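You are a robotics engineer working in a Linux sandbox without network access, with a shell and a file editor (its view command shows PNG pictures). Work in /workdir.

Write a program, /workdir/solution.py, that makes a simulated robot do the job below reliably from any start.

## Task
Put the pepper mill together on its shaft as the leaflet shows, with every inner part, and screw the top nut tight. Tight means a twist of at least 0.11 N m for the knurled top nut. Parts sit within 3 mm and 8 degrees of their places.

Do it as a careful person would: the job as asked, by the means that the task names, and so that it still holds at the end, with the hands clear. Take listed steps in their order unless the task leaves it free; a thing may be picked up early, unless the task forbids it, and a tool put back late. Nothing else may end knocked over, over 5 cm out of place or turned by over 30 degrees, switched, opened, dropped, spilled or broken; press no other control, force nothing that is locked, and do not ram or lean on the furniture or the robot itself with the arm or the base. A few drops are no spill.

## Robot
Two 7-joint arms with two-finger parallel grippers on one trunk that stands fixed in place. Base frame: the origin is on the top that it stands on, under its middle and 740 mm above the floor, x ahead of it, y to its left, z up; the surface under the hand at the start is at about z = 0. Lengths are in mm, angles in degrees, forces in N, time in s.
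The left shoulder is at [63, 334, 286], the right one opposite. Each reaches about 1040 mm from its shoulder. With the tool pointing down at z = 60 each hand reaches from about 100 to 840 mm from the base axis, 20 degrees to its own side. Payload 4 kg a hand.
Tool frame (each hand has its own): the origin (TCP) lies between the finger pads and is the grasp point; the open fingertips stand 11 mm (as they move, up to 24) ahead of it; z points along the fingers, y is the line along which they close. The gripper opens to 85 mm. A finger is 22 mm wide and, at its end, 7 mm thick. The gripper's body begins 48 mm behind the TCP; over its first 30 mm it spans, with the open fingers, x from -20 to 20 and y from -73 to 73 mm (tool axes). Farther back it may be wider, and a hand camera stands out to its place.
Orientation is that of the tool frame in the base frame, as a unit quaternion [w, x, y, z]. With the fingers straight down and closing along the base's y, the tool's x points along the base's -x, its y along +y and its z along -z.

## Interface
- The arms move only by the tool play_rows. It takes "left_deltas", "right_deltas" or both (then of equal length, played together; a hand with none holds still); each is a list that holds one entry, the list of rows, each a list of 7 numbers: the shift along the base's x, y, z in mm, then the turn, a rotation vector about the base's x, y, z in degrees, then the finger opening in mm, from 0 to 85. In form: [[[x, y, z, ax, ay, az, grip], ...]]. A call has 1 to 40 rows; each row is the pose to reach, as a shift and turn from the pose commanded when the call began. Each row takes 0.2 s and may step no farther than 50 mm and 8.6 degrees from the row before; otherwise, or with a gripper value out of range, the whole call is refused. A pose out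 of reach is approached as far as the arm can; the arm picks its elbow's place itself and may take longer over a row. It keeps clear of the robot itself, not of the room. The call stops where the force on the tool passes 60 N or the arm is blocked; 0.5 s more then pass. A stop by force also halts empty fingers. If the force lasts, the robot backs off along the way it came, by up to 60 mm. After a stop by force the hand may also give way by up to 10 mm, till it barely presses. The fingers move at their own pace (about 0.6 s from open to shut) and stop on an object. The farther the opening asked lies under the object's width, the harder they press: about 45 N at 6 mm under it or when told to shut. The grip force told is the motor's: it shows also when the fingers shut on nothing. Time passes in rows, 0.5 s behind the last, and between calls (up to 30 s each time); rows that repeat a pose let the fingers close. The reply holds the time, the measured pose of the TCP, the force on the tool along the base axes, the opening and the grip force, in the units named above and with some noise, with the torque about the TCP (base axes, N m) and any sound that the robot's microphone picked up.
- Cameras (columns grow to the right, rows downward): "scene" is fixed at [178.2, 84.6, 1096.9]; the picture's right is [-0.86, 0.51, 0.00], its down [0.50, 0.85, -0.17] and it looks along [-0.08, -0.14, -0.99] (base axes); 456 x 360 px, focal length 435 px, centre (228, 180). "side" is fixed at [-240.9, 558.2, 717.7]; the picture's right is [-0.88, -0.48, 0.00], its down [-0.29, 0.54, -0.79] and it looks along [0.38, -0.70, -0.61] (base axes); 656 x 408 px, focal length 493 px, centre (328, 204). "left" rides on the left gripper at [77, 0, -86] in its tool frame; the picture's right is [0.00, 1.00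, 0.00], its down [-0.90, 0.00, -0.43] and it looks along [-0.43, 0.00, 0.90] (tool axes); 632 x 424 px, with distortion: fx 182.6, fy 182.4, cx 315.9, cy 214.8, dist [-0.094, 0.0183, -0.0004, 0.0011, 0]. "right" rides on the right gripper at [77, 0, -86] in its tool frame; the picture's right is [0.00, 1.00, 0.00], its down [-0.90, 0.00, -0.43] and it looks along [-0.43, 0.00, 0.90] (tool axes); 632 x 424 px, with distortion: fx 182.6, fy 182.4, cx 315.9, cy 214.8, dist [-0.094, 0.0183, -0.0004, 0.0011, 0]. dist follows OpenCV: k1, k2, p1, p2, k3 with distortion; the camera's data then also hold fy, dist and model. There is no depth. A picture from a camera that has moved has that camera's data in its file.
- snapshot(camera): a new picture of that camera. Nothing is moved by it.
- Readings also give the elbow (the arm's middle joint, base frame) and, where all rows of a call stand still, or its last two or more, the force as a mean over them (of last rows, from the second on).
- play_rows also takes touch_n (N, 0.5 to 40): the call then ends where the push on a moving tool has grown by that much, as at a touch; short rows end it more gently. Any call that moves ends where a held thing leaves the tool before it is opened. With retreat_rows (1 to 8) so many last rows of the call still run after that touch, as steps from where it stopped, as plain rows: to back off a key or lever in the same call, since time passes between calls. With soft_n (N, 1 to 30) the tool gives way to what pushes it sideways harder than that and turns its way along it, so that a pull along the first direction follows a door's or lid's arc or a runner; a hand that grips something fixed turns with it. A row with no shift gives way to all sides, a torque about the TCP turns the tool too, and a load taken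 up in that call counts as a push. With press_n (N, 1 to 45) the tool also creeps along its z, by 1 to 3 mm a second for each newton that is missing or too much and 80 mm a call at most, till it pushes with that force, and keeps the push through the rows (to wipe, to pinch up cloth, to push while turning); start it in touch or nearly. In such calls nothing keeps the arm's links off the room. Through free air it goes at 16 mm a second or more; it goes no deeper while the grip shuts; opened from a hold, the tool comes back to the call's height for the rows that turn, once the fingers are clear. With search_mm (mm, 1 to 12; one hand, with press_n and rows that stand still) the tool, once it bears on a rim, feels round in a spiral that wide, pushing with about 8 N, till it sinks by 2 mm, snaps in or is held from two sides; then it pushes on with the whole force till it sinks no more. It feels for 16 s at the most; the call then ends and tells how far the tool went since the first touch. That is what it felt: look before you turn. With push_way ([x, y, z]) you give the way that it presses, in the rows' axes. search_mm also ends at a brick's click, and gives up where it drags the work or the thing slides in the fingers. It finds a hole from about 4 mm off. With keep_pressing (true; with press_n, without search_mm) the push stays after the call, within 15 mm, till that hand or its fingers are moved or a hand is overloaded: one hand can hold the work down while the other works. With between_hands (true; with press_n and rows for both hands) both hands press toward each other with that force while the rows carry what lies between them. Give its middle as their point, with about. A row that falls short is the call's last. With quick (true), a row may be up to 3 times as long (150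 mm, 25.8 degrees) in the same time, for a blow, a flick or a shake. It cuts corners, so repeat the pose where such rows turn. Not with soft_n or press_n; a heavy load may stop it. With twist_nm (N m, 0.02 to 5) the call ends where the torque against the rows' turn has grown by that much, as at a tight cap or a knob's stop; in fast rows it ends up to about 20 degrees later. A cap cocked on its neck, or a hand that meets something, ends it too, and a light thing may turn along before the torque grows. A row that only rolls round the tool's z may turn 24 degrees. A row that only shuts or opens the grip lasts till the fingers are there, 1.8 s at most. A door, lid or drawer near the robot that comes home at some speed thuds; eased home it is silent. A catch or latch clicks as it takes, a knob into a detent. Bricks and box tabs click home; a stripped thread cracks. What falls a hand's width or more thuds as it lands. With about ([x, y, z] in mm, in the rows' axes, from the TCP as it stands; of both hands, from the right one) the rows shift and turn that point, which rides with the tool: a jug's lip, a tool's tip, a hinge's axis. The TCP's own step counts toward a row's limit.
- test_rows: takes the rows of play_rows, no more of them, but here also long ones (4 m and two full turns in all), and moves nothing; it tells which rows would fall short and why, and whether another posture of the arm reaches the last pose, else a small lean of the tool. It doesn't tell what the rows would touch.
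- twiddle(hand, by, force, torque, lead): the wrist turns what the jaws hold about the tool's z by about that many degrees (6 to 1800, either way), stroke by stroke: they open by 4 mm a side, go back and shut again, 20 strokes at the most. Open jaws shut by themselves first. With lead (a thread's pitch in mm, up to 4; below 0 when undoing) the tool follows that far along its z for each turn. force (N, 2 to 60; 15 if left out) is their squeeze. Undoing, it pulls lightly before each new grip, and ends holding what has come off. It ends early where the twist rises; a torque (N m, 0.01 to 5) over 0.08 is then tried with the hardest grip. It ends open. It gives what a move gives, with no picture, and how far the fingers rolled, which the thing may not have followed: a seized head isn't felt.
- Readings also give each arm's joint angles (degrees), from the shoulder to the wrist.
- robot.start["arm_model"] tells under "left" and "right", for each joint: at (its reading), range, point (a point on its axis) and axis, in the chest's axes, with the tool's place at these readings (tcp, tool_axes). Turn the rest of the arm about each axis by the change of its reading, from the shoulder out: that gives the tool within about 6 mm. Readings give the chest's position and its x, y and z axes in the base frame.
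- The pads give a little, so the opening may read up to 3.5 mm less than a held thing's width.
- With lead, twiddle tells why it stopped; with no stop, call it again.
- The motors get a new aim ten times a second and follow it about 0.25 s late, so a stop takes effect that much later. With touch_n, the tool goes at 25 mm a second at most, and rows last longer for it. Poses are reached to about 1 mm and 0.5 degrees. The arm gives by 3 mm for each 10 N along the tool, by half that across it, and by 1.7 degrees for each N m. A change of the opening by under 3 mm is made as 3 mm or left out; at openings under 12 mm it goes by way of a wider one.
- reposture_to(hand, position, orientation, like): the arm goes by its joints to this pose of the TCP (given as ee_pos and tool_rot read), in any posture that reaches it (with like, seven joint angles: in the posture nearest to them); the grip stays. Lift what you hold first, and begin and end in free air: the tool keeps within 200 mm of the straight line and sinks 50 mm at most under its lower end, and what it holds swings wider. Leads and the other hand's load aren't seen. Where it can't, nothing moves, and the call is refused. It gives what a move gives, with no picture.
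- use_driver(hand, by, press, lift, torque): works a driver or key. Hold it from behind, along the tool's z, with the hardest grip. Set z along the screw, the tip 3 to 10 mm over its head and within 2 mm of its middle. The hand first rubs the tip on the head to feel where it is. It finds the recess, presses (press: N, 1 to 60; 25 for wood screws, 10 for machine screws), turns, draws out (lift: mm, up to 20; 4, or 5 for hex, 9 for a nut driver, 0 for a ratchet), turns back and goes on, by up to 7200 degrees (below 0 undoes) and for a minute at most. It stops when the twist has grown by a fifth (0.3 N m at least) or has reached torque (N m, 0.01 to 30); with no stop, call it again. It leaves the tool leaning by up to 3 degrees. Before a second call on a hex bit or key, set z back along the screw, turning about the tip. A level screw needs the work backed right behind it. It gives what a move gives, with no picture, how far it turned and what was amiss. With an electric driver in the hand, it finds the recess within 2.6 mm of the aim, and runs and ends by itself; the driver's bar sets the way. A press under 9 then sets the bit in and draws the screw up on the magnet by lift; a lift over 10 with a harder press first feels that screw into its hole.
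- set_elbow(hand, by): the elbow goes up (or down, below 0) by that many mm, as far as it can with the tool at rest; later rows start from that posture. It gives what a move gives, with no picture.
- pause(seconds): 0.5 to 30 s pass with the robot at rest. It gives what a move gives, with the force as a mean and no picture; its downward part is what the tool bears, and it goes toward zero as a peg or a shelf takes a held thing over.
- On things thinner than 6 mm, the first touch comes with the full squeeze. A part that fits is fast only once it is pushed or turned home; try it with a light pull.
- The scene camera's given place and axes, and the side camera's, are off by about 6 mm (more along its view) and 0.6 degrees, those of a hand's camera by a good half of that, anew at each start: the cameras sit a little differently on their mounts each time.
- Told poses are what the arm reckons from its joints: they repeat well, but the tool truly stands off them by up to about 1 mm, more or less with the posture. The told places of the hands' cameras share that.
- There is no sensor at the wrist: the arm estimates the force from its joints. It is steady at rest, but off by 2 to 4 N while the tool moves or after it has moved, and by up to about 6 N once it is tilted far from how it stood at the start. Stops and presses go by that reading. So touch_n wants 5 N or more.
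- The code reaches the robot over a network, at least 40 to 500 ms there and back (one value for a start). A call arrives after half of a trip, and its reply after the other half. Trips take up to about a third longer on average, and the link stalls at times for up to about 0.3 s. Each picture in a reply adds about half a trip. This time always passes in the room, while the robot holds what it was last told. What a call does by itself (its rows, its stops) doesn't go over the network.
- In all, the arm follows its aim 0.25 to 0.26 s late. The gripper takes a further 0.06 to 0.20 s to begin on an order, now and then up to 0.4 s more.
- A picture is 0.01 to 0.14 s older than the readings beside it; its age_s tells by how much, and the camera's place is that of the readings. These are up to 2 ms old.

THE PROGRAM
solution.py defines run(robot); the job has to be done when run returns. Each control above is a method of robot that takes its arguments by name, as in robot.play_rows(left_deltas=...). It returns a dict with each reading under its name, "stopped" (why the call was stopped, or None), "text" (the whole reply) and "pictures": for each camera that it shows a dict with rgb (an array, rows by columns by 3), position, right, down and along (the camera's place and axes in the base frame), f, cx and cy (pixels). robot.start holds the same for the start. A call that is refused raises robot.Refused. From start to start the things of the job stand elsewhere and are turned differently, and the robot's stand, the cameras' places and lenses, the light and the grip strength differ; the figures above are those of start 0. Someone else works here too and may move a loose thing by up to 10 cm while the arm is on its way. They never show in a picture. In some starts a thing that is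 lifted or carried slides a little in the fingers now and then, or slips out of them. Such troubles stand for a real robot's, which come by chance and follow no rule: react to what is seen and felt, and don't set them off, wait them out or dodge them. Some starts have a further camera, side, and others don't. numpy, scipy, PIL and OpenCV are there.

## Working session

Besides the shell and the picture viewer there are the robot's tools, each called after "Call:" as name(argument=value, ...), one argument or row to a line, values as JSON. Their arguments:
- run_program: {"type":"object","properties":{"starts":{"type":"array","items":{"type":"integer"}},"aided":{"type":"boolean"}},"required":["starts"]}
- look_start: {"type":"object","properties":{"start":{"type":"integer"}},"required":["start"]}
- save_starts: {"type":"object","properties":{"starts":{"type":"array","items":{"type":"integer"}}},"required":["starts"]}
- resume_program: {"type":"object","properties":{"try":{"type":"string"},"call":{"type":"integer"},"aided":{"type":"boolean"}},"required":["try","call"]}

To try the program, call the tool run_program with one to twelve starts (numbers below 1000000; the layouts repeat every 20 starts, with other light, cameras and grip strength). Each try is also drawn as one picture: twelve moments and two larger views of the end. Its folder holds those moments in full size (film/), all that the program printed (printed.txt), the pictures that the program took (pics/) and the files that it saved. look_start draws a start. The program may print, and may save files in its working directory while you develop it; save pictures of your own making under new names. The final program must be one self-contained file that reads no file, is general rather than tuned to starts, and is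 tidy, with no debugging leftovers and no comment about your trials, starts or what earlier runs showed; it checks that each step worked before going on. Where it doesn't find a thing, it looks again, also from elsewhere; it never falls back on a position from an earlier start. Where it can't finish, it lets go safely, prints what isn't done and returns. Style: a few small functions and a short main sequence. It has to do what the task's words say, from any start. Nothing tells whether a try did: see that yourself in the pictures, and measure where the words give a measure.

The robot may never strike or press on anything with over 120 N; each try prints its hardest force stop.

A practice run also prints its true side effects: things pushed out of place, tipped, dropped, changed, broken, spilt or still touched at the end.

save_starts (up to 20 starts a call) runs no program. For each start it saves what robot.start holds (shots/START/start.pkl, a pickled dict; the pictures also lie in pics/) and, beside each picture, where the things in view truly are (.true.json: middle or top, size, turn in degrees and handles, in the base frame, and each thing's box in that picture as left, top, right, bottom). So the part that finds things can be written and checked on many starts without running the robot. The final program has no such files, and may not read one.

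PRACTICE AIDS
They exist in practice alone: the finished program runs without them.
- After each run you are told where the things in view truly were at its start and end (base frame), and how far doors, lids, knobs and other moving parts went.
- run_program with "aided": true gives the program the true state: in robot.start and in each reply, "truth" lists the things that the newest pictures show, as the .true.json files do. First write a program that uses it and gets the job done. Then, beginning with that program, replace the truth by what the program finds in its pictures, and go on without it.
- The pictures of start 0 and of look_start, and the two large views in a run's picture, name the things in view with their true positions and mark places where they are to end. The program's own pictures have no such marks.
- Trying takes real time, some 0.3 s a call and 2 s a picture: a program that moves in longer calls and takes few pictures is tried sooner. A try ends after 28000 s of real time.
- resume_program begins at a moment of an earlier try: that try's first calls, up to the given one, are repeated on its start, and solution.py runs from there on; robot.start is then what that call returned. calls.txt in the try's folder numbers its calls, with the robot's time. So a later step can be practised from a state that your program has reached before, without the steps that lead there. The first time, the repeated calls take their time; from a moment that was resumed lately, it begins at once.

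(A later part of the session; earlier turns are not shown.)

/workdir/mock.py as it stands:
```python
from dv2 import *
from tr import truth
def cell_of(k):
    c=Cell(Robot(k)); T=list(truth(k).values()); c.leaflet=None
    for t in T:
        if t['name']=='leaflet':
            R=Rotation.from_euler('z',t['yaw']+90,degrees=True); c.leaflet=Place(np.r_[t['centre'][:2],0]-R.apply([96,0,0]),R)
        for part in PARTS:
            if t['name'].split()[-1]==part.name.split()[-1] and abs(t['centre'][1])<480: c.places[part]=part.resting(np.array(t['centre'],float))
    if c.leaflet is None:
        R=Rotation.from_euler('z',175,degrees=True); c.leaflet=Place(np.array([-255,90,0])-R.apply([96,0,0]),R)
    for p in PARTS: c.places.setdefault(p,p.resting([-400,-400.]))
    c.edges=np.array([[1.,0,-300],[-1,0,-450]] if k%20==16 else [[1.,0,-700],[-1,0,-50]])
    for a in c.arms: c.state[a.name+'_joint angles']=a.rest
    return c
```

```bash
cd /workdir && sed -n 142,178p src/c_motion.py; cat src/f_plans.py
```

```text
    @property
    def tcp(self):
        return self.read("ee_pos")

    @property
    def turn(self):
        return Rotation.from_quat(np.roll(self.read("tool_rot"), -1))

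    @property
    def tool(self):
        return Place(self.tcp, self.turn)

    @property
    def held(self):
        """The place of the load."""
        return self.tool @ self.load.place

    @property
    def other(self):
        return self.cell.arms[self is self.cell.arms[0]]

    def cylinders(self, q):
        """Upright cylinders that cover the arm in a posture, with the room that the robot keeps around its base."""
        centres, radii = self.chain.spheres(q[None], hand_spheres(self.opening))
        return self.chain.column + [(x, y, 0.9 * r, z - 0.7 * r, z + 0.7 * r) for (x, y, z), r in zip(centres[0], radii) if r > 12]

    def clearance(self, q, shape, obstacles):
        """The least gap, for each posture, between the arm and all around it; only a load may touch the table."""
        centres, radii = self.chain.spheres(q, shape)
        table = centres[..., 2] + np.where((centres[..., 2] > radii) | (radii == GRAIN), 14, 0)
        gaps = np.min([cylinder_gaps(centres, obstacles), room_gaps(centres, self.cell.leaflet), table], axis=0)
        own = cylinder_gaps(centres[:, :len(shape)], self.chain.column)
        return np.minimum((gaps - radii).min(1), (own - shape[:, 3]).min(1))

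    def ways(self, paths, turns, shape, skip=(), cost=0.0, start=None):
        """Those tool paths (candidates, waypoints, 3) that the arm can follow at their turns, the best first.

# ---------------------------------------------------------------- planning grips

# A grip is a way to a part, the load that it then is, and the way to where it is set down if it is not to be fitted.
Grip = namedtuple("Grip", "way load onward", defaults=[None])


@lru_cache(None)
def hold(part, tilt=0, lean=0, goal=None, endwise=False):
    """The load with the band well between the pads, the fingers off the table, and little to fall when set down at goal."""
    width, low, high = part.ends if endwise else part.band
    turn, tip = attitude(0, lean).inv() * part.resting([0, 0], tilt, 90 * endwise).turn, fingertip(width) * UP
    across, deep = (grid.ravel() for grid in np.meshgrid(np.arange(-12.0, 13), np.arange(-6.0, 26, 0.25)))
    axis = turn.apply(UP)
    origins = tip + np.c_[across, 0 * across, -deep] - axis * (low + high) / 2

    def over_table(pose):
        up = attitude(0, lean + pose - tilt).inv().apply(UP)
        return part.resting([0, 0], pose).origin[2] + (tip - origins) @ up - 11 * abs(up[0])

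    line = origins[:, None] + np.outer(np.linspace(low, high, 15), axis) - tip
    cover = np.minimum(11 - np.abs(line[..., 0]), -line[..., 2]).clip(0, 3).mean(1)
    flaws = 5 * (3 - cover) + 0.7 * np.maximum(-over_table(goal or 0), 0) + 0.005 * (across ** 2 + deep ** 2)
    flaws += 99 * (over_table(tilt) < (0.99 if tilt or lean else low - 0.01))
    flaws += 99 * ((tip - origins) @ axis - 11 * abs(axis[0]) - 35 * max(axis[2], 0) < part.shoulder + 2)
    best = flaws.argmin()
    return Load(part, Place(origins[best], turn), width, goal, flaws[best]) if flaws[best] < 15 else None


def tool_paths(places, load, slant=False):
    """Ways of the tool from above to where its load is at these places, and the tool's turns."""
    tools = [place @ load.place.inverse() for place in places]
    tcps, turns = np.array([tool.origin for tool in tools]), Rotation.concatenate([tool.turn for tool in tools])
    back = -turns.apply(UP) if slant else UP
    near = [tcps + distance * back for distance in (70, 40, 18, 0)]
    top = near[0] * FLAT + np.outer(np.maximum(TRAVEL_Z, tcps[:, 2] + 125), UP)
    return np.stack([top, (top + near[0]) / 2, *near], 1), turns


def grips(cell, part, place, arms, lean=0, side=1, goal=None, endwise=False, cramped=False):
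    """The grips on a part with this lean, the best first.

    Side tells which way its top points, and goal at what tilt it is to end. Of a cramped part, which may be in touch
    with something, only the hand has to keep clear.
    """
    tilt = round(place.tilt)
    load = hold(part, side * tilt, lean, goal and side * goal, endwise)
    if load is None:
        return []
    hand = hand_spheres(load.width)
    hand = hand[hand[:, 2] < -55]
    if (cylinder_gaps(load.place.inverse().at(hand[:, :3]), [(0, 0, *c) for c in part.cylinders]) < hand[:, 3] - 4).any():
        return []
    skews = YAWS if tilt % 180 == 0 else np.arange(-24, 25, 12) if goal == tilt else np.zeros(1)
    pivot = np.mean((part.ends if endwise else part.band)[1:]) * UP
    places = [part.resting([0, 0], side * tilt, place.heading + 90 - 90 * side + skew) for skew in skews]
    paths, turns = tool_paths([each.shifted((place.at(pivot) - each.at(pivot)) * FLAT) for each in places], load, slant=True)
    cost = 0.2 * abs(lean) + 3 * (lean < 0) + 0.6 * np.abs(skews) * bool(tilt % 180) + load.flaw + 0.2 * (goal or 0) * (goal != tilt and tilt < 120)
    shape = shape_of(load.width + 16, None if cramped else load)
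    found = [Grip(way, load) for arm in arms for way in arm.ways(paths, turns, shape, cell.group(part, place), cost)]
    return sorted(found, key=lambda grip: grip.way.score)


def fitting_ways(arm, load, mill, sweep=0):
    """The ways down the shaft, from where the camera sees the mill, on which the wrist can turn clockwise by sweep."""
    turns = attitude(YAWS)
    over = mill - turns.apply(load.place.origin)
    low = over + load.part.seat * UP
    low[:, 2] = np.maximum(low[:, 2], LOWEST_OVER_SHAFT)
    paths = np.stack([over + (SHAFT_TOP + 35) * UP - turns.apply([30, 0, 0]), over + (SHAFT_TOP + 25) * UP, over + SHAFT_TOP * UP, low], 1)
    ways = arm.ways(paths, turns, shape_of(load.part.width + 12, load), PARTS)
    rolls = np.array([arm.side * way.postures[-1][6] for way in ways if way.score < 40])
    return [way for way in ways if all((np.abs(rolls - arm.side * way.postures[-1][6] - k) < 9).any() for k in range(0, sweep + 1, 15))]


def fitters(cell, mill):
    """The arms that can fit parts to a mill standing there."""
    return [arm for arm in cell.arms if all(fitting_ways(arm, hold(part), mill, STROKE) for part in (BODY, COLLAR))]


def rim_grips(cell, mill, skip):
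    """The grips on the rim of the foot, with the hand's camera above or below, the best first."""
    found = []
    for short, lean, cost in ((9.0, 64, 0), (-11.0, -46, 15)):
        load = Load(FOOT, Place(np.array([short, 0, 23]), attitude(0, lean)).inverse(), 2 * FOOT.radius, 0, 0, cell.stack[1:])
        paths, turns = tool_paths([FOOT.resting(mill, 0, yaw) for yaw in YAWS], load, slant=True)
        found += [Grip(way, load) for arm in cell.arms for way in arm.ways(paths, turns, shape_of(74), skip, cost)]
    return sorted(found, key=lambda grip: grip.way.score)


def plan_tightening(cell, mill):
    """A way for one hand to the rim of the foot, and one for the other hand to the nut; or None."""
    for way, _, _ in rim_grips(cell, mill, PARTS):
        way.arm.waiting = way.postures[-1]
        turning = fitting_ways(way.arm.other, hold(NUT), mill, 270)
        way.arm.waiting = way.arm.rest
        if turning:
            return way, turning[0]


def workable(cell, mill):
    return bool(fitters(cell, mill) and plan_tightening(cell, mill))


def free_spots(cell, part):
    """Places in the open where a part can stand and be worked with, the handiest first."""
    spots = np.array([(x, y, 0.0) for x, y in product(np.arange(110, 341, 15), np.arange(-240, 241, 15))])
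    obstacles = cell.obstacles(cell.stack if part is FOOT else [part])
    room = np.min([cylinder_gaps(spots + z * UP, obstacles) for z in (5, 85)], axis=0) - part.radius
    room = np.minimum(room, np.minimum(room_gaps(spots, cell.leaflet), cell.inland(spots)) - 60 - part.radius)
    chance = 10 * cell.troubles * cell.random.random(len(spots))
    order = np.argsort(np.hypot(spots[:, 0] - 240, spots[:, 1]) - 3 * np.minimum(room, 55) + chance)
    chosen = []
    for spot in spots[order][room[order] > 18]:
        if len(chosen) < 12 and all(np.linalg.norm(spot - other) > 40 for other in chosen):
            chosen.append(spot)
    if part is FOOT:
        return sorted((spot for spot in chosen if workable(cell, spot)), key=lambda spot: -len(fitters(cell, spot)))
    arms = FOOT in cell.places and fitters(cell, cell.mill) or cell.arms
    return [spot for spot in chosen if any(grip.way.score < EASY - 5 for grip in grips(cell, part, part.resting(spot), arms))]


def shifting_grips(cell, part, place, choices):
    """The best grips of each choice (lean, side, goal, endwise, cramped), the best first."""
    places = [place, place @ Place(part.height * UP, attitude(0))] if part.reversible and place.tilt > 1 else [place]
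    found = [grip for choice, each in product(choices, places) for grip in grips(cell, part, each, cell.arms, *choice)[:2]]
    return sorted(found, key=lambda grip: grip.way.score)


def turning_grips(cell, part, place):
    """The grips that turn a fallen part so far that it settles upright, or at least on its side if it is upside down."""
    tilt, choices = round(place.tilt), []
    for side, lean in product((1, -1), (0, 15, 30, 50, 60, -15, -30, -40) if tilt else ()):
        goal = max(0, tilt - (lean + 40 if side > 0 else 60 - lean))
        if goal <= (90 if tilt > 120 else 0.73 * part.tipping):
            choices.append((lean, side, goal))
    return [grip for grip in shifting_grips(cell, part, place, choices) if grip.way.score < 1.4 * EASY]


def putting_way(arm, load, start, spots):
    """A way from the posture start to set the load down at one of the spots, where it can be turned further if need be; or None."""
    cell, part, shape, ways = arm.cell, load.part, shape_of(load.width + 16, load), []
    upright = abs(load.goal) < part.tipping
    crosswise = 8 * np.abs(np.cos(np.radians(YAWS))) * (not upright)
    for spot in spots:
        paths, turns = tool_paths([part.resting(spot, load.goal, yaw).shifted(12 * UP) for yaw in YAWS], load)
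        ways += [way for way in arm.ways(paths, turns, shape, cell.group(part, load.place), crosswise, start)[:3] if way.score < EASY]
    for way in sorted(ways, key=lambda way: not arm.straight(start, way.postures[0], load)):
        if upright or turning_grips(cell, part, (Place(way.path[-1], way.turn) @ load.place).shifted(-12 * UP)):
            if arm.route(start, way.postures[0], shape, arm.other.rest) is not None:
                return way


def grips_to_shift(cell, part, place):
    """Grips that bring a part away, the best kind first."""
    tilt = round(place.tilt)
    if part is FOOT and BODY in cell.stack and not tilt:
        yield from rim_grips(cell, place.origin, cell.stack)
        return
    yield from turning_grips(cell, part, place)
    sides, ends = (1, -1) if tilt % 180 else [1], {False, tilt % 180 > 0 and part.height < 60}
    for cramped in (False, True):
        yield from shifting_grips(cell, part, place, product((0, 15, -15, 30, -30, 45, -45, 60, 70), sides, [tilt], ends, [cramped]))


def plan_shift(cell, part):
    """A grip with which a part can be brought into the open, and if possible turned toward upright; or None."""
    spots = free_spots(cell, part)
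    for grip in grips_to_shift(cell, part, cell.places[part]):
        if onward := putting_way(grip.way.arm, grip.load, grip.way.postures[0], spots):
            return grip._replace(onward=onward)
```

```bash
cd /workdir && cat src/h_skills.py
```

```text
# ---------------------------------------------------------------- taking and putting

def approach(cell, way, part, opening):
    """Brings the open fingers around a part, with an eye on it."""
    arm, planned = way.arm, cell.places[part].origin
    arm.go(way, opening)
    for stage, reach in ((way.path[0], 10), (way.path[2:4], 4)):
        arm.move(stage + cell.places[part].origin - planned, way.turn, hold=2)
        follow(cell, part, arm.look(), reach)
    path = way.path + cell.places[part].origin - planned
    arm.settle(path[4], way.turn)
    if arm.reach(path[5], way.turn, step=5.0, hold=2, touch_n=10) and np.linalg.norm(arm.tcp - path[5]) > 2.5:
        raise Trouble(f"the fingers met something at the {part.name}")


def grasp(arm, width):
    """Shuts the fingers; returns whether there is a thing of that width between them."""
    arm.move(opening=max(0, width - 8), hold=4)
    return -4.5 < arm.read("grip_width") - width < 3


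def find_in_fingers(arm, view, way, reach):
    """Brings the load's place in the fingers up to date, along one way."""
    shift = match([view], arm.cell.carried, reach, axes=[way], held=True).shift
    arm.load = arm.load._replace(place=arm.load.place.shifted(arm.turn.inv().apply(shift)))


def take(cell, grip):
    """Takes a part, and carries it on to the shaft or to another place on the table."""
    way, load, onward = grip
    arm, part = way.arm, load.part
    approach(cell, way, part, load.width + 16)
    cell.forget(part)
    if not grasp(arm, load.width):
        raise Trouble(f"the {part.name} is not between the fingers")
    arm.load = load
    if onward:
        put_down(cell, arm, onward)
    else:
        find_in_fingers(arm, arm.look(), arm.turn.apply([1, 0, 0]), 4)
        fit(cell, arm)


def put_down(cell, arm, way=None):
    """Sets the load on the table, in the open."""
    part = arm.load.part
    if way is None:
        arm.withdraw()
        way = putting_way(arm, arm.load, arm.joints, free_spots(cell, part))
    if way is None:
        raise Trouble(f"there is no room to set the {part.name} down")
    arm.go(way, arm.load.width + 16, lowest=3)
    arm.move(way.path[3], way.turn)
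    if not any(arm.reach(way.path[5] - 25 * UP, way.turn, step=3.0, touch_n=6) and arm.tcp[2] < way.path[5, 2] + 2 for _ in range(3)):
        raise Trouble(f"the {part.name} did not get down to the table")
    if part in cell.fallen:
        cell.trail = arm.held
    else:
        cell.put(part, part.resting(part.middle(arm.held)))
    cell.shifted.add(part)
    arm.let_go()
    arm.withdraw()


def lay_aside(cell, arm):
    """Marks the load to go back to the table and get a closer look."""
    arm.load = arm.load._replace(goal=arm.load.goal or 0)
    cell.fallen.add(arm.load.part)


# ---------------------------------------------------------------- fitting

POKES = np.vstack([np.zeros(3), *(around(np.array([radius, 0.0]), np.linspace(0, 2 * np.pi, count, False))
                                  for radius, count in ((1.3, 5), (2.5, 8)))])


def roll(arm, angle, spin, force):
    """Turns the hand clockwise about the shaft while it presses down."""
    pivot = (arm.held.origin - arm.tcp) * FLAT if arm.load else np.zeros(3)
    arm.reach(None, arm.turn * Rotation.from_euler("z", angle, degrees=True), spin=spin, press_n=force, about=pivot.tolist())


def over_shaft(arm, place, height, turn):
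    """Where the TCP is when a thing at this place in the fingers is on the shaft's axis at this height."""
    tcp = arm.cell.mill + height * UP - turn.apply(place.origin)
    return np.r_[tcp[:2], max(tcp[2], LOWEST_OVER_SHAFT)]


def view_mill(cell, way, opening):
    """Takes a hand to where it sees the mill, and brings the places of the mill and of the load up to date."""
    arm = way.arm
    arm.go(way, opening)
    arm.move(way.path[0], way.turn, hold=2)
    view, cell.jaws = arm.look(), way.turn.apply([0, 1, 0])
    if arm.load:
        find_in_fingers(arm, view, UP, 6)
    follow(cell, FOOT, view, 6)
    return view


def sink(arm):
    """Lowers the load till it touches something; returns whether it got as far as the hand can take it."""
    part, place = arm.load[:2]
    low = over_shaft(arm, place, part.seat - 10, arm.turn)[2]
    touched = arm.reach(np.r_[arm.tcp[:2], low], step=3.0, touch_n=6)
    return not touched or arm.held.origin[2] < part.seat + part.proud


def find_square(arm):
    """Turns the load on the top of the shaft's square till its hole goes over it."""
    for _ in range(6):
        roll(arm, 20, 3.0, 7)
        if arm.held.origin[2] < SQUARE_TOP - 6:
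            return sink(arm)


def thread(arm, turn):
    """Feels the load onto the shaft and down it; returns whether it went."""
    part, place = arm.load[:2]
    height = SHAFT_TOP
    arm.move(over_shaft(arm, place, height + 25, turn), turn)
    for poke in POKES:
        arm.settle(over_shaft(arm, place, height + 4, turn) + poke, turn)
        if sink(arm) or part.square and abs(arm.held.origin[2] - SQUARE_TOP) < 4.5 and find_square(arm):
            return True
        height = min(arm.held.origin[2], SHAFT_TOP)
        arm.move(arm.tcp + 4 * UP, turn)


def grasp_nut(arm):
    if not grasp(arm, NUT.width):
        arm.cell.unstack()
        raise Trouble("the top nut is not on the shaft")


def start_nut(arm):
    """Screws the nut on by a good turn, pressing lightly so that the foot stays."""
    tcp, turn = np.r_[arm.held.origin[:2], arm.tcp[2]], arm.turn
    for stroke in range(3):
        if stroke:
            arm.let_go()
            arm.move(tcp, turn, spin=8.0)
            grasp_nut(arm)
        roll(arm, STROKE, 8.0, 8)


def fit(cell, arm):
    """Puts the load on the shaft."""
    part = arm.load.part
    ways = fitting_ways(arm, arm.load, cell.mill, STROKE if part.square or part is NUT else 0)
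    if not ways:
        return lay_aside(cell, arm)
    view_mill(cell, ways[0], part.width + 12)
    try:
        if not thread(arm, ways[0].turn):
            return lay_aside(cell, arm)
    except Trouble:
        if arm.load:
            raise
    cell.stack_up(part)
    if part is NUT and arm.load:
        start_nut(arm)
    arm.let_go()


def feel_height(arm, part, turn):
    """Presses a part home with the fingertips; returns the height of its bottom."""
    opening, force = part.press
    under_tips = Place((fingertip(opening) + part.height) * UP, None)
    arm.move(over_shaft(arm, under_tips, SHAFT_TOP + 5, turn), turn, opening, hold=3)
    low = over_shaft(arm, under_tips, part.seat - 6, turn)
    if arm.reach(low, turn, step=4.0, touch_n=6) and force:
        arm.reach(hold=10, press_n=force)
        arm.reach(arm.tcp + (4 + force / 3) * UP, turn, hold=2)
        arm.reach(low, turn, step=2.0, touch_n=6)
    height = arm.tool.at(under_tips.origin)[2]
    arm.reach(arm.tcp + 6 * UP, turn)
    return height


def see_height(cell, part, view):
    """The height at which a view shows the last part of the stack on the shaft; far below the table if it does not."""
    def score(height):
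        things = {**cell.group(FOOT, cell.places[FOOT]), part: cell.places[FOOT].shifted(height * UP)}
        return match([view], things, 2).score
    return max([-999, *np.arange(part.seat, SHAFT_TOP, 4)], key=score)


def check_seat(cell):
    """Makes sure that the last part is in its place, and takes hold of it again if it hangs above.

    The fingers press crosswise to the way they held it, which levels a part that has cocked.
    """
    part = cell.stack[-1]
    ways = [way for arm in cell.arms for way in fitting_ways(arm, hold(part), cell.mill)]
    if not ways:
        raise Trouble("the mill is out of reach")
    way = min(ways, key=lambda way: way.score + 15 * bool(part.press) * abs(way.turn.apply([0, 1, 0]) @ cell.jaws))
    view = view_mill(cell, way, part.width + 12)
    height = feel_height(way.arm, part, way.turn) if part.press else see_height(cell, part, view)
    if height < part.seat - 4:
        cell.unstack()
        raise Trouble(f"the {part.name} is not on the shaft")
    if height < max(part.seat + 3, 90):
        cell.seated = part
    elif part is not BUSH:
        way.arm.move(over_shaft(way.arm, hold(part).place, height + 25, way.turn), way.turn, part.width + 12, hold=3)
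        way.arm.move(over_shaft(way.arm, hold(part).place, height, way.turn), way.turn, step=5.0, touch_n=10)
        if grasp(way.arm, part.width):
            cell.unstack()
            way.arm.load = hold(part)


def screw_down(cell, way):
    """Turns the nut till the twist stops it twice running."""
    arm, stops = way.arm, 0
    view_mill(cell, way, NUT.width + 12)
    arm.move(way.path[1], way.turn)
    arm.settle(cell.mill + 182.5 * UP, way.turn)
    grasp_nut(arm)
    arm.let_go()
    for _ in range(10):
        arm.settle(cell.mill + max(arm.tcp[2], 178) * UP, arm.turn)
        stopped = cell.call("twiddle", hand=arm.name, by=90 if stops else 1080, force=15, lead=1, torque=0.2)
        stops = stops + 1 if stopped and "twist" in stopped else 0
        if stops == 2:
            arm.move(arm.tcp + 30 * UP)
            cell.tight = abs(feel_height(arm, NUT, arm.turn) - NUT.seat) < 2.5
            return


def tighten(cell):
    """One hand holds the foot while the other screws the nut tight."""
    ways = plan_tightening(cell, cell.mill)
    if not ways:
        raise Trouble("there is no room to hold the foot")
    holder, turner = (way.arm for way in ways)
    approach(cell, ways[0], FOOT, 74)
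    if not grasp(holder, 2 * FOOT.radius):
        raise Trouble("the foot is not between the fingers")
    holder.parked = True
    try:
        screw_down(cell, ways[1])
    finally:
        holder.parked = False
        turner.park()
    holder.park()


# ---------------------------------------------------------------- the job

def next_grip(cell):
    """The grip on the next part, to fit it or to bring it into the open first; or on a thing that hinders that."""
    part, mill = PARTS[len(cell.stack)], cell.mill
    if cell.places[FOOT].tilt > 1 or not (workable(cell, mill) if part is CONE else fitters(cell, mill)):
        part = FOOT
    elif cell.places[part].tilt < 1:
        direct = grips(cell, part, cell.places[part], fitters(cell, mill))
        if direct and direct[0].way.score < EASY:
            return direct[0]
    movable = [each for each in [FOOT, *PARTS[len(cell.stack):]] if each is part or each not in cell.shifted]
    distances = {each: np.linalg.norm(cell.places[each].origin - cell.places[part].origin) for each in movable}
    for each in sorted(movable, key=distances.get):
        if distances[each] < 150 and (grip := plan_shift(cell, each)):
            return grip
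    cell.shifted.clear()
    cell.forget(part)
    raise Trouble(f"the {part.name} lies where no hand can take it")


def advance(cell):
    """Takes the step that is due."""
    arm = cell.carrier
    if not cell.surveyed:
        survey(cell)
    elif cell.missing:
        search(cell)
    elif arm:
        (fit if arm.load.goal is None else put_down)(cell, arm)
    elif cell.stack == PARTS:
        tighten(cell)
    elif cell.seated is not cell.stack[-1]:
        check_seat(cell)
    else:
        take(cell, next_grip(cell))


def give_up(cell):
    """Sets down what is held, takes the hands away and tells what is not done."""
    for arm in cell.arms:
        if arm.load:
            lay_aside(cell, arm)
            attempt(put_down, cell, arm)
        attempt(arm.park)
    left = PARTS[PARTS.index(cell.seated) + 1:-1]
    print("Not done:", ", ".join([f"fitting the {part.name}" for part in left] + ["screwing the top nut tight"]))


def run(robot):
    cell, steps, troubles = Cell(robot), Counter(), Counter()
    while not cell.tight and steps[cell.seated] < 30 and troubles[cell.seated] < 12 and cell.vain_searches < 3:
        stage = cell.seated
        cell.troubles = troubles[stage]
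        steps[stage] += 1
        troubles[stage] += not attempt(advance, cell)
    if cell.tight:
        print("The mill is together and its top nut is tight.")
    else:
        give_up(cell)
```

```bash
cd /workdir && cat src/g_finding.py; cat x_dev.py x_drop.py rc.py
```

```text
# ---------------------------------------------------------------- finding things

# Outlooks of the left hand over the table (x, y, the camera's height, yaw); the right hand's are their mirror images.
OUTLOOKS = [(290, 60, 300, 180), (135, 30, 380, 0), (0, 140, 300, 60), (190, 190, 300, 270), (300, 310, 300, 105), (190, 440, 310, 150)]


def outlooks(cell, arms, xy, height, yaw, standoff, lean):
    """The ways to where a hand's camera is at about this height and yaw, standoff short of xy."""
    yaws, lifts = (grid.ravel() for grid in np.meshgrid(YAWS, [0, 15, 40, 80, 140]))
    turns = attitude(yaws, lean)
    tcps = np.r_[xy[:2], height] + np.outer(lifts, UP) + attitude(yaws).apply([standoff, 0, 0]) - turns.apply(CAMERA)
    cost = 0.3 * lifts + (0 if yaw is None else 0.25 * np.abs((yaws - yaw + 180) % 360 - 180))
    paths = np.stack([tcps * FLAT + np.outer(np.maximum(tcps[:, 2], TRAVEL_Z), UP), tcps], 1)
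    return [way for arm in arms for way in arm.ways(paths, turns, shape_of(arm.opening if arm.load else 85, arm.load), cost=cost)]


def overlook(cell, xy, height, yaw=None, standoff=0.0, lean=0, arms=None):
    """A view of xy, with the hand at another lean if there is no room for this one; None if no hand gets there."""
    arms = arms or ([cell.carrier] if cell.carrier else cell.arms)
    for stance in ((standoff, lean), (standoff, lean + 30), (-70, 45), (100, 0)):
        way = min(outlooks(cell, arms, xy, height, yaw, *stance), key=lambda way: way.score, default=None)
        if way and attempt(way.arm.go, way, 85):
            if way.path[1, 2] < TRAVEL_Z:
                way.arm.reach(way.path[1], way.turn, hold=2)
            return way.arm.look()


def sweep(cell, arm):
    """An arm's views of its half of the table."""
    views = [overlook(cell, (x, arm.side * y), height, arm.side * yaw, arms=[arm]) for x, y, height, yaw in OUTLOOKS]
    return list(filter(None, views))


def find_leaflet(views):
    """The place of the middle of the leaflet's front edge, with x pointing away from the robot; or None."""
    floor, best = floor_map(views), (0.6, None)
    offsets = np.stack(np.meshgrid(*[np.arange(-95, 96) * GRID_STEP] * 2, 0.0, indexing="ij"), -1)[:, :, 0]
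    for heading in [*np.arange(-40, 41, 1.5), *np.arange(140, 221, 1.5)]:
        turn = Rotation.from_euler("z", heading, degrees=True)
        back, side, _ = np.moveaxis(offsets @ turn.as_matrix(), -1, 0)
        edge = np.where((back > 0) & (np.abs(side) < 210), 1, -1 - 2 * (back > 0)) * (np.abs(back) < 21) * (np.abs(side) < 270)
        fits = cv2.filter2D(floor, -1, np.float32(edge / np.abs(edge).sum()), borderType=cv2.BORDER_CONSTANT)
        fits *= (np.abs(GRID[..., 1]) < 280) & (GRID @ turn.apply([1, 0, 0]) > 60)
        if fits.max() > best[0]:
            best = fits.max(), Place(GRID.reshape(-1, 3)[fits.argmax()], turn)
    return best[1]


def find_edges(views):
    """The lines that bound the bare table."""
    bare = cv2.morphologyEx(np.uint8(floor_map(views) < -0.5), cv2.MORPH_OPEN, np.ones((5, 5)))
    count, labels, boxes, _ = cv2.connectedComponentsWithStats(bare)
    if count < 2:
        raise Trouble("the table is not in sight")
    return ConvexHull(GRID[labels == 1 + boxes[1:, 4].argmax(), :2]).equations


def blobs(cell, views, slack):
    """The middles and radii of the things on the table that are not accounted for."""
    stuff = floor_map(views, 9, slack, cell.obstacles()) > 0.2
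    points = GRID[stuff] + 9 * UP
    stuff[stuff] = (cell.inland(points) > 6 + slack) & ((room_gaps(points, cell.leaflet) > 6 + slack) | (np.abs(points[:, 1]) > BORDER - 20))
    boxes = cv2.connectedComponentsWithStats(np.uint8(stuff))[2][1:, :4]
    found = [((GRID[row, column] + GRID[row + rows - 1, column + columns - 1]) / 2, max(rows, columns) * GRID_STEP / 2 - slack)
             for column, row, columns, rows in boxes]
    return [(middle, radius) for middle, radius in found if abs(middle[1]) < BORDER]


def judge(cell, views, part, place, reach, count=3):
    """The place near this one where a part fits the nearest views that show it, and the match; None if none does."""
    views = sorted((view for view in views if view.shows_well(part, place)), key=lambda view: view.rays(place.origin)[1])[:count]
    if not views:
        return place, None
    others = {other: cell.places[other] for other in (FOOT, BODY, HEAD) if other in cell.places and other not in cell.group(part, place)}
    others.update(cell.carried)
    found = match(views, cell.group(part, place), reach, others)
    if reach > 3 and np.linalg.norm(found.shift) > 4 and found.quality > 0:
        return judge(cell, views, part, place.shifted(found.shift), 3, count)
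    return place.shifted(found.shift), found


def best_pose(cell, groups, part, middle, reach, count):
    """The place and match of a part at its likeliest attitude around middle; each group of views is matched by itself."""
    def trial(tilt, heading):
        place = part.resting(middle, tilt, heading)
        found = [pair for views in groups if (pair := judge(cell, views, part, place, reach, count))[1]]
        if not found:
            return -np.inf, place, None
        origin, score, quality = (np.mean(column, axis=0) for column in zip(*[(at.origin, *fit[1:]) for at, fit in found]))
        return score * (1 + 0.02 * place.axis @ cell.trail.axis), Place(origin, place.turn), Match(None, score, quality)

    def best(attitudes):
        return max((trial(*angles) for angles in attitudes), key=lambda found: found[0])[1:]

    if part not in cell.fallen:
        return best([(0, 0)])
    place, found = best([(0, 0), *product(part.lying, range(0, 180, 30))] if part.reversible else
                        [(0, 0), (180, 0), *product(part.lying, range(0, 360, 30))])
    for step in (12, 5, 2) if round(place.tilt) % 180 else ():
        middle, reach = part.middle(place), 2
        place, found = best([(round(place.tilt), place.heading + k * step) for k in (-1, 0, 1)])
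    return place, found


def mouth(view, middle):
    """Half the width to which the square hole opens in the upper face of the drive disc; its underside has the wider lead-in."""
    halves, spread = np.arange(2, 6.1, 0.1), np.linspace(-2.5, 2.5, 15)
    out, along = around(np.array([1.0, 0.0]), np.radians(np.arange(0, 360, 3) + np.array([[0], [90]])))[:, :, None, None]
    points = middle + DISC.height / 2 * UP + out * halves[:, None, None] + along * spread[:, None]
    light = view.colours(points.reshape(-1, len(spread), 3))[..., 2].mean(1).reshape(4, -1, len(halves))
    slopes = np.nan_to_num(np.abs(light[..., 4:] - light[..., :-4]))
    sides = slopes[:, (slopes ** 2).sum((0, 2)).argmax()]
    edges = sides[:, 1:-1] > np.maximum(sides[:, :-2], sides[:, 2:]).clip(0.05)
    return np.sort((edges * halves[3:-3]).max(1))[-2]


def examine(cell, part, place, sure):
    """The place of a part that seems to be here, from two close views if there is room for them; None if it is not there."""
    middle, size = part.middle(place), max(max(each.height, 2 * each.radius) for each in cell.missing)
    height, lean = (max(size, 30) + 32, -30) if size < 40 and cell.missing == [part] else (size + 110, 0)
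    places = dict(cell.places)
    cell.put(part, place)
    try:
        views = list(filter(None, (overlook(cell, middle, height, yaw, 27, lean) for yaw in (130, 230))))
    finally:
        cell.places = places
    if not views:
        return place if sure else None
    guess, (place, found) = place, best_pose(cell, [[view] for view in views], part, middle, 6, 1)
    if not found or found.quality < GOOD:
        return guess if sure and cell.vain_searches else None
    if part is DISC and part in cell.fallen and round(place.tilt) != 90:
        widths = [mouth(view, part.middle(judge(cell, [view], part, place, 3)[0])) for view in views if view.shows_well(part, place)]
        return part.resting(part.middle(place), 180 * (max(widths, default=0) > 4.15))
    return place


def identify(cell, views, rough=False):
    """Gives the missing parts the places of the blobs that they fit best, with a closer look where in doubt."""
    slack, count = (9, 1) if rough else (0, 3)
    wanted, spots = cell.missing, blobs(cell, views, slack)
    scores, trials = np.zeros((len(wanted), len(spots))), {}
    for (i, part), (j, (middle, radius)) in product(enumerate(wanted), enumerate(spots)):
        if 0.4 * part.radius - slack < radius < part.radius + 0.6 * part.height + 8:
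            _, found = trials[i, j] = best_pose(cell, [views], part, middle, 6 + slack + abs(radius - part.radius), count)
            scores[i, j] = found.score if found and found.quality > FAIR else 0
    while scores.any():
        i, j = max(zip(*linear_sum_assignment(scores, maximize=True)), key=lambda pair: scores[pair])
        part, (place, found), scores[i, j] = wanted[i], trials[i, j], 0
        if not rough and (part in cell.fallen or found.quality < SURE):
            place = examine(cell, part, place, found.quality > SURE)
        if place and cylinder_gaps(part.middle(place), cell.obstacles()) > -3:
            cell.put(part, place)
            scores[i], scores[:, j] = 0, 0


def calibrate(cell, views):
    """How a camera sits on its mount, from where its views show the same parts."""
    marks = [part for part in (FOOT, RING, COLLAR, BUSH, DISC, HEAD, COLLET) if part in cell.places]
    tops = np.array([cell.places[part].origin + min(part.height, 18) * UP for part in marks]).reshape(-1, 3)

    def misses(x):
        for view in views:
            view.aim(x[:6])
        points = tops + np.c_[x[6:].reshape(-1, 2), np.zeros(len(marks))]
        errors = [view.pixels(points[k]) - pixel for view, k, pixel in sightings]
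        return np.r_[np.ravel(errors) / 0.15, x[:3] / 3, x[3:6] / 0.4, x[6:] / 10]

    x = np.zeros(6 + 2 * len(marks))
    for reach in (20, 3):
        sightings = []
        for view, (k, part) in product(views, enumerate(marks)):
            place, found = judge(cell, [view], part, cell.places[part].shifted([*x[6 + 2 * k:8 + 2 * k], 0]), reach)
            if found and found.quality > GOOD:
                sightings.append((view, k, view.pixels(place.origin + tops[k, 2] * UP)))
        x = least_squares(misses, x, loss="soft_l1").x
        misses(x)
    return x[:6]


def survey(cell):
    """Finds the leaflet, the parts and other people's things at the sides, and calibrates the hands' cameras on the way."""
    for arm in cell.arms:
        arm.move(np.clip(arm.tcp, [-np.inf, -np.inf, 340], [380, np.inf, np.inf]))
    for arm in sorted(cell.arms, key=lambda arm: -arm.side * arm.tcp[1]):
        arm.park()
    leaflet = find_leaflet([cell.look("scene")])
    cell.leaflet = leaflet and leaflet.shifted(leaflet.turn.apply([-20, 0, 0]))
    halves = [sweep(cell, arm) for arm in cell.arms]
    views = halves[0] + halves[1]
    cell.leaflet = find_leaflet(views) or cell.leaflet
    if cell.leaflet is None:
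        raise Trouble("the leaflet is not in sight")
    cell.edges = find_edges(views)
    identify(cell, views, rough=True)
    for arm, half in zip(cell.arms, halves):
        arm.mount = calibrate(cell, half)
    cell.leaflet, cell.edges = find_leaflet(views) or cell.leaflet, find_edges(views)
    cell.places.clear()
    cell.surveyed = True
    identify(cell, views)
    if not cell.missing:
        cell.clutter = [(x, y, radius + 5, 0, 115) for (x, y, _), radius in blobs(cell, views, 0) if radius > 11 and abs(y) > 360]


def follow(cell, part, view, reach):
    """Brings a part's place up to date; it must be about where it was."""
    was = cell.places[part].origin
    place, found = judge(cell, [view], part, cell.places[part], reach)
    if found and found.quality < FAIR:
        cell.forget(part)
        raise Trouble(f"the {part.name} is gone from its place")
    cell.put(part, place)
    if np.linalg.norm(place.origin - was) > 8:
        raise Trouble(f"the {part.name} has moved")


def search(cell):
    """Looks for the missing parts around where one was last seen, then farther, then all over the table."""
    trail = cell.trail.origin * FLAT
    for radius, count in ((50, 2), (190, 5), (None, 0)):
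        if radius:
            spots = trail + around(np.array([radius, 0.0]), np.linspace(0, 2 * np.pi, count, False) + np.pi / 2)
            views = list(filter(None, (overlook(cell, spot, 310, standoff=20) for spot in spots)))
        else:
            views = [view for arm in cell.arms for view in sweep(cell, arm)]
        for part in [part for part in cell.places if part not in cell.stack[1:]]:
            place, found = judge(cell, views, part, cell.places[part], 6)
            cell.put(part, place)
            if found and found.quality < FAIR:
                cell.forget(part)
        cell.fallen.update(cell.missing)
        identify(cell, views)
        if not cell.missing:
            cell.vain_searches = 0
            return
    cell.vain_searches += 1
    raise Trouble("not found: " + ", ".join(part.name for part in cell.missing))


# ---- development hooks: log against the truth, save views
import pickle,time,sys
np.set_printoptions(suppress=True,precision=1,linewidth=200)
TRUE={}; LOG=open('log.txt','w',buffering=1); CELL=[None]; COUNT=[0]
def log(*a): print('%6.1f c%d'%(CELL[0].state['t'],COUNT[0]),*a,file=LOG)
def short(p): return p.name.split()[-1]
def note_truth(cell):
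    for t in cell.state.get('truth') or []:
        for part in PARTS:
            if t['name'].split()[-1]==short(part) and (abs(t['centre'][1])<480 or t['name'] in('pepper mill '+short(part),part.name)): TRUE[part]=dict(t,t=cell.state['t'])
def tr(part):
    t=TRUE.get(part)
    return '' if not t else f"[{short(part)} true {np.array(t['centre'])} z{t['foot_top_z'][0]:.0f} tilt {t['tilt']:.0f} yaw {t['yaw']:.0f}{'' if t['t']==CELL[0].state['t'] else ' old'}]"
_call=Cell.call
def call(self,control,**k):
    CELL[0]=self; COUNT[0]+=1
    try:
        r=_call(self,control,**k)
        if control!='play_rows' and control!='snapshot' or r and 'as much as' not in r:
            log('  >',control,[l.split('; the commanded')[0][:150] for l in self.state['text'].split('\n') if not l.startswith(('t:','left_','right_','chest','left joints','right joints','taken'))])
        return r
    finally:
        if control=='snapshot': note_truth(self)
        snd=[l for l in self.state.get('text','').split('\n') if 'sound' in l.lower() or 'heard' in l.lower()]
        if snd: log('  sound',snd)
Cell.call=call
_look=Cell.look
def look(self,camera,mount=np.zeros(6)):
    v=_look(self,camera,mount); f=sys._getframe(1); names=[]
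    while f and len(names)<4: names.append(f.f_code.co_name); f=f.f_back
    tag=[n for n in names if n not in('look','overlook','<genexpr>','<listcomp>','wrapped')]+['x']
    a=self.carrier; P=lambda pl:(pl.origin,pl.turn.as_quat()); pic=dict(v.picture); pic['rgb']=cv2.imencode('.png',pic['rgb'])[1]
    pickle.dump(dict(picture=pic,blockers=v.blockers,mount=mount,camera=camera,truth=self.state.get('truth'),places={p.name:P(q) for p,q in self.places.items()},
        stack=len(self.stack),held=a and (a.load.part.name,P(a.held),P(a.tool)),leaflet=self.leaflet and P(self.leaflet),state={k:v for k,v in self.state.items() if k.startswith(('left_','right_'))}),
        open('v%04d_%s.pkl'%(self.state['t'],tag[0]),'wb'))
    return v
Cell.look=look
def wrap(name,after,before=None):
    f=globals()[name]
    def wrapped(*a,**k):
        b=before and before(*a,**k)
        try: r=f(*a,**k)
        except Trouble as e:
            if not getattr(e,'seen',0): log('TROUBLE in',name,':',str(e)[:200]); e.seen=1
            raise
        after(r,b,*a,**k); return r
    globals()[name]=wrapped
def err(part,place): return (part.middle(place)-TRUE[part]['centre'])[:2] if part in TRUE else '?'
LAST=[None]
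_match=match
def match(*a,**k): LAST[0]=r=_match(*a,**k); return r
wrap('calibrate',lambda r,b,c,v:log('mount',np.round(r,2).tolist(),len(v)))
wrap('survey',lambda r,b,c:log('surveyed',{short(p):err(p,q).round(1).tolist() if p in TRUE else q.origin[:2].round().tolist() for p,q in c.places.items()},'missing',[p.name for p in c.missing],'leaflet',c.leaflet.origin,'clutter',np.round(c.clutter).tolist()))
wrap('examine',lambda r,b,c,p,q,s:log('examine',short(p),q.origin,'tilt %.0f'%q.tilt,'->',r and (p.middle(r),round(r.tilt),round(np.degrees(np.arctan2(*r.turn.apply(UP)[1::-1])))),'q %.2f'%LAST[0].quality,tr(p)))
wrap('follow',lambda r,b,c,p,v,reach:log('  follow',short(p),'moved',(c.places[p].origin-b)[:2],'err',err(p,c.places[p]),'q %.2f'%LAST[0].quality if LAST[0] else 'unseen'),lambda c,p,v,reach:(LAST.__setitem__(0,None),c.places[p].origin)[1])
wrap('search',lambda r,b,c:log('found',[(short(p),round(c.places[p].tilt),tr(p)) for p in b if p in c.places]),lambda c:(log('search',[p.name for p in c.missing],c.trail.origin),c.missing)[1])
def true_in_hand(arm):
    part=arm.load.part
    return arm.turn.inv().apply(np.array(TRUE[part]['centre'])-part.middle(arm.held)) if part in TRUE else '?'
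def b_take(c,g): log('take',short(g.load.part),g.way.arm.name,'score %.0f'%g.way.score,'lean %.0f'%(180-Place(0,g.way.turn).tilt),'at',c.places[g.load.part].origin,'tilt %.0f'%c.places[g.load.part].tilt,'-> fit' if g.load.goal is None else '-> put %d flaw %.1f'%(g.load.goal,g.load.flaw))
wrap('take',lambda r,b,c,g:0,b_take)
wrap('grasp',lambda r,b,a,w:log('  grasp',w,'reads',a.read('grip_width'),a.read('grip_force'),r))
wrap('put_down',lambda r,b,c,*a:log('put down',short(b),c.places[b].origin if b in c.places else c.trail.origin),lambda c,a,*w:a.load.part)
wrap('lay_aside',lambda r,b,c,a:log("LAY ASIDE"))
wrap('view_mill',lambda r,b,c,w,o:w.arm.load and log('  in hand: slid %.1f'%(w.arm.load.place.origin-b)[2],'true-believed',true_in_hand(w.arm),tr(w.arm.load.part)),lambda c,w,o:w.arm.load and w.arm.load.place.origin)
wrap('sink',lambda r,b,a:log('  sink',short(a.load.part),(a.held.origin-a.cell.mill).round(1),a.read('wrist_force'),r))
wrap('find_square',lambda r,b,a:log('  square',r,'turned %.0f'%np.degrees((a.turn*b.inv()).magnitude())),lambda a:a.turn)
wrap('feel_height',lambda r,b,a,p,t:log('  felt',short(p),'%.1f'%r,'seat',p.seat))
wrap('see_height',lambda r,b,c,p,v:log('  seen',short(p),r,'seat',p.seat))
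wrap('check_seat',lambda r,b,c:log('checked',short(c.seated),tr(b),tr(FOOT)),lambda c:c.stack[-1])
wrap('approach',lambda r,b,c,w,p,o:o==74 and log('  holder',w.arm.name,'lean',round(w.turn.apply([1,0,0])[2],2),'score %.0f'%w.score,w.arm.tcp-c.mill,w.arm.read('wrist_force')))
wrap('tighten',lambda r,b,c:log('tight',c.tight))
def checkpoint(c):
    N=lambda p:PARTS.index(p); P=lambda pl:pl and (pl.origin,pl.turn.as_quat())
    L=lambda l:l and (N(l.part),P(l.place),*l[2:])
    d=dict(model=c.state['arm_model'],leaflet=P(c.leaflet),edges=c.edges,clutter=c.clutter,places={N(p):P(q) for p,q in c.places.items()},stack=len(c.stack),seated=N(c.seated),jaws=c.jaws,surveyed=c.surveyed,
        fallen=[N(p) for p in c.fallen],trail=P(c.trail),random=c.random.bit_generator.state,arms=[(a.opening,L(a.load),a.mount,a.parked,a.came and (a.came[0].postures,a.came[0].path,a.came[0].turn.as_quat(),a.came[1])) for a in c.arms])
    CK[COUNT[0]]=d; pickle.dump(CK,open('ck.pkl','wb'))
CK={}
wrap('advance',lambda *a:0,checkpoint)
_wd=Arm.withdraw
def wd(a,level=0):
    if a.load and a.came: log('  carry from level',level)
    _wd(a,level)
Arm.withdraw=wd
_tv=Arm.travel
def tv(a,*k):
    if a.load: log('  carry by route')
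    _tv(a,*k)
Arm.travel=tv
wrap('mouth',lambda r,b,v,m:log('  mouth %.1f'%r))
_run=run
def run(robot):
    try: _run(robot)
    finally:
        c=CELL[0]; log('END cpu %.0f'%time.process_time())
        try:
            c.call('snapshot',camera='scene')
            for p in PARTS: log(tr(p))
        except Exception as e: log(e)
# ---- fault injection: lets parts fall while they are carried, and misplaces the mill
DROP={}; RND=[None]
_play=Arm.play
def play(a,poses,**o):
    c=CELL[0]=a.cell
    if RND[0] is None:
        RND[0]=np.random.default_rng(int(c.state['pictures']['scene']['rgb'].sum()))
        DROP.update({p:RND[0].random()<(0.9 if p is FOOT else 0.6 if p in(HEAD,BODY,NUT) else 0.4) for p in PARTS}); log('DROPS',[short(p) for p in PARTS if DROP[p]])
    if a.load and DROP[a.load.part] and not o and np.linalg.norm((poses[-1][0]-a.tcp)[:2])>45:
        part=a.load.part; DROP[part]=False; k=int(RND[0].integers(0,max(1,len(poses)-3))); w=min(85,a.load.width+8)
        p=poses[k:k+3]; log('DROP',short(part),'at',p[0][0])
        return _play(a,poses[:k]+[(t,r,w) for t,r,_ in p]+[(p[-1][0],p[-1][1],0)]*5)
    return _play(a,poses,**o)
Arm.play=play
def tighten(c): c.tight=True
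from mock import *
def restore(run,call):
    CK=pickle.load(open(f'runs/{run}/ck.pkl','rb')); D=CK[max(c for c in CK if c<=call)]
    r=Robot(int(run.split('start')[1])); r.start['arm_model']=D['model']; c=Cell(r); P=lambda p:p and PL(p)
    c.leaflet,c.edges,c.jaws,c.surveyed,c.trail=P(D['leaflet']),D['edges'],D['jaws'],D['surveyed'],P(D['trail'])
    c.places={PARTS[i]:P(p) for i,p in D['places'].items()}; c.stack=PARTS[:D['stack']]; c.seated=PARTS[D['seated']]; c.fallen={PARTS[i] for i in D['fallen']}
    for a,(op,l,m,pk,came) in zip(c.arms,D['arms']):
        a.opening,a.mount=op,m; c.state[a.name+'_joint angles']=came[0][-1] if came else a.rest
    return c
```

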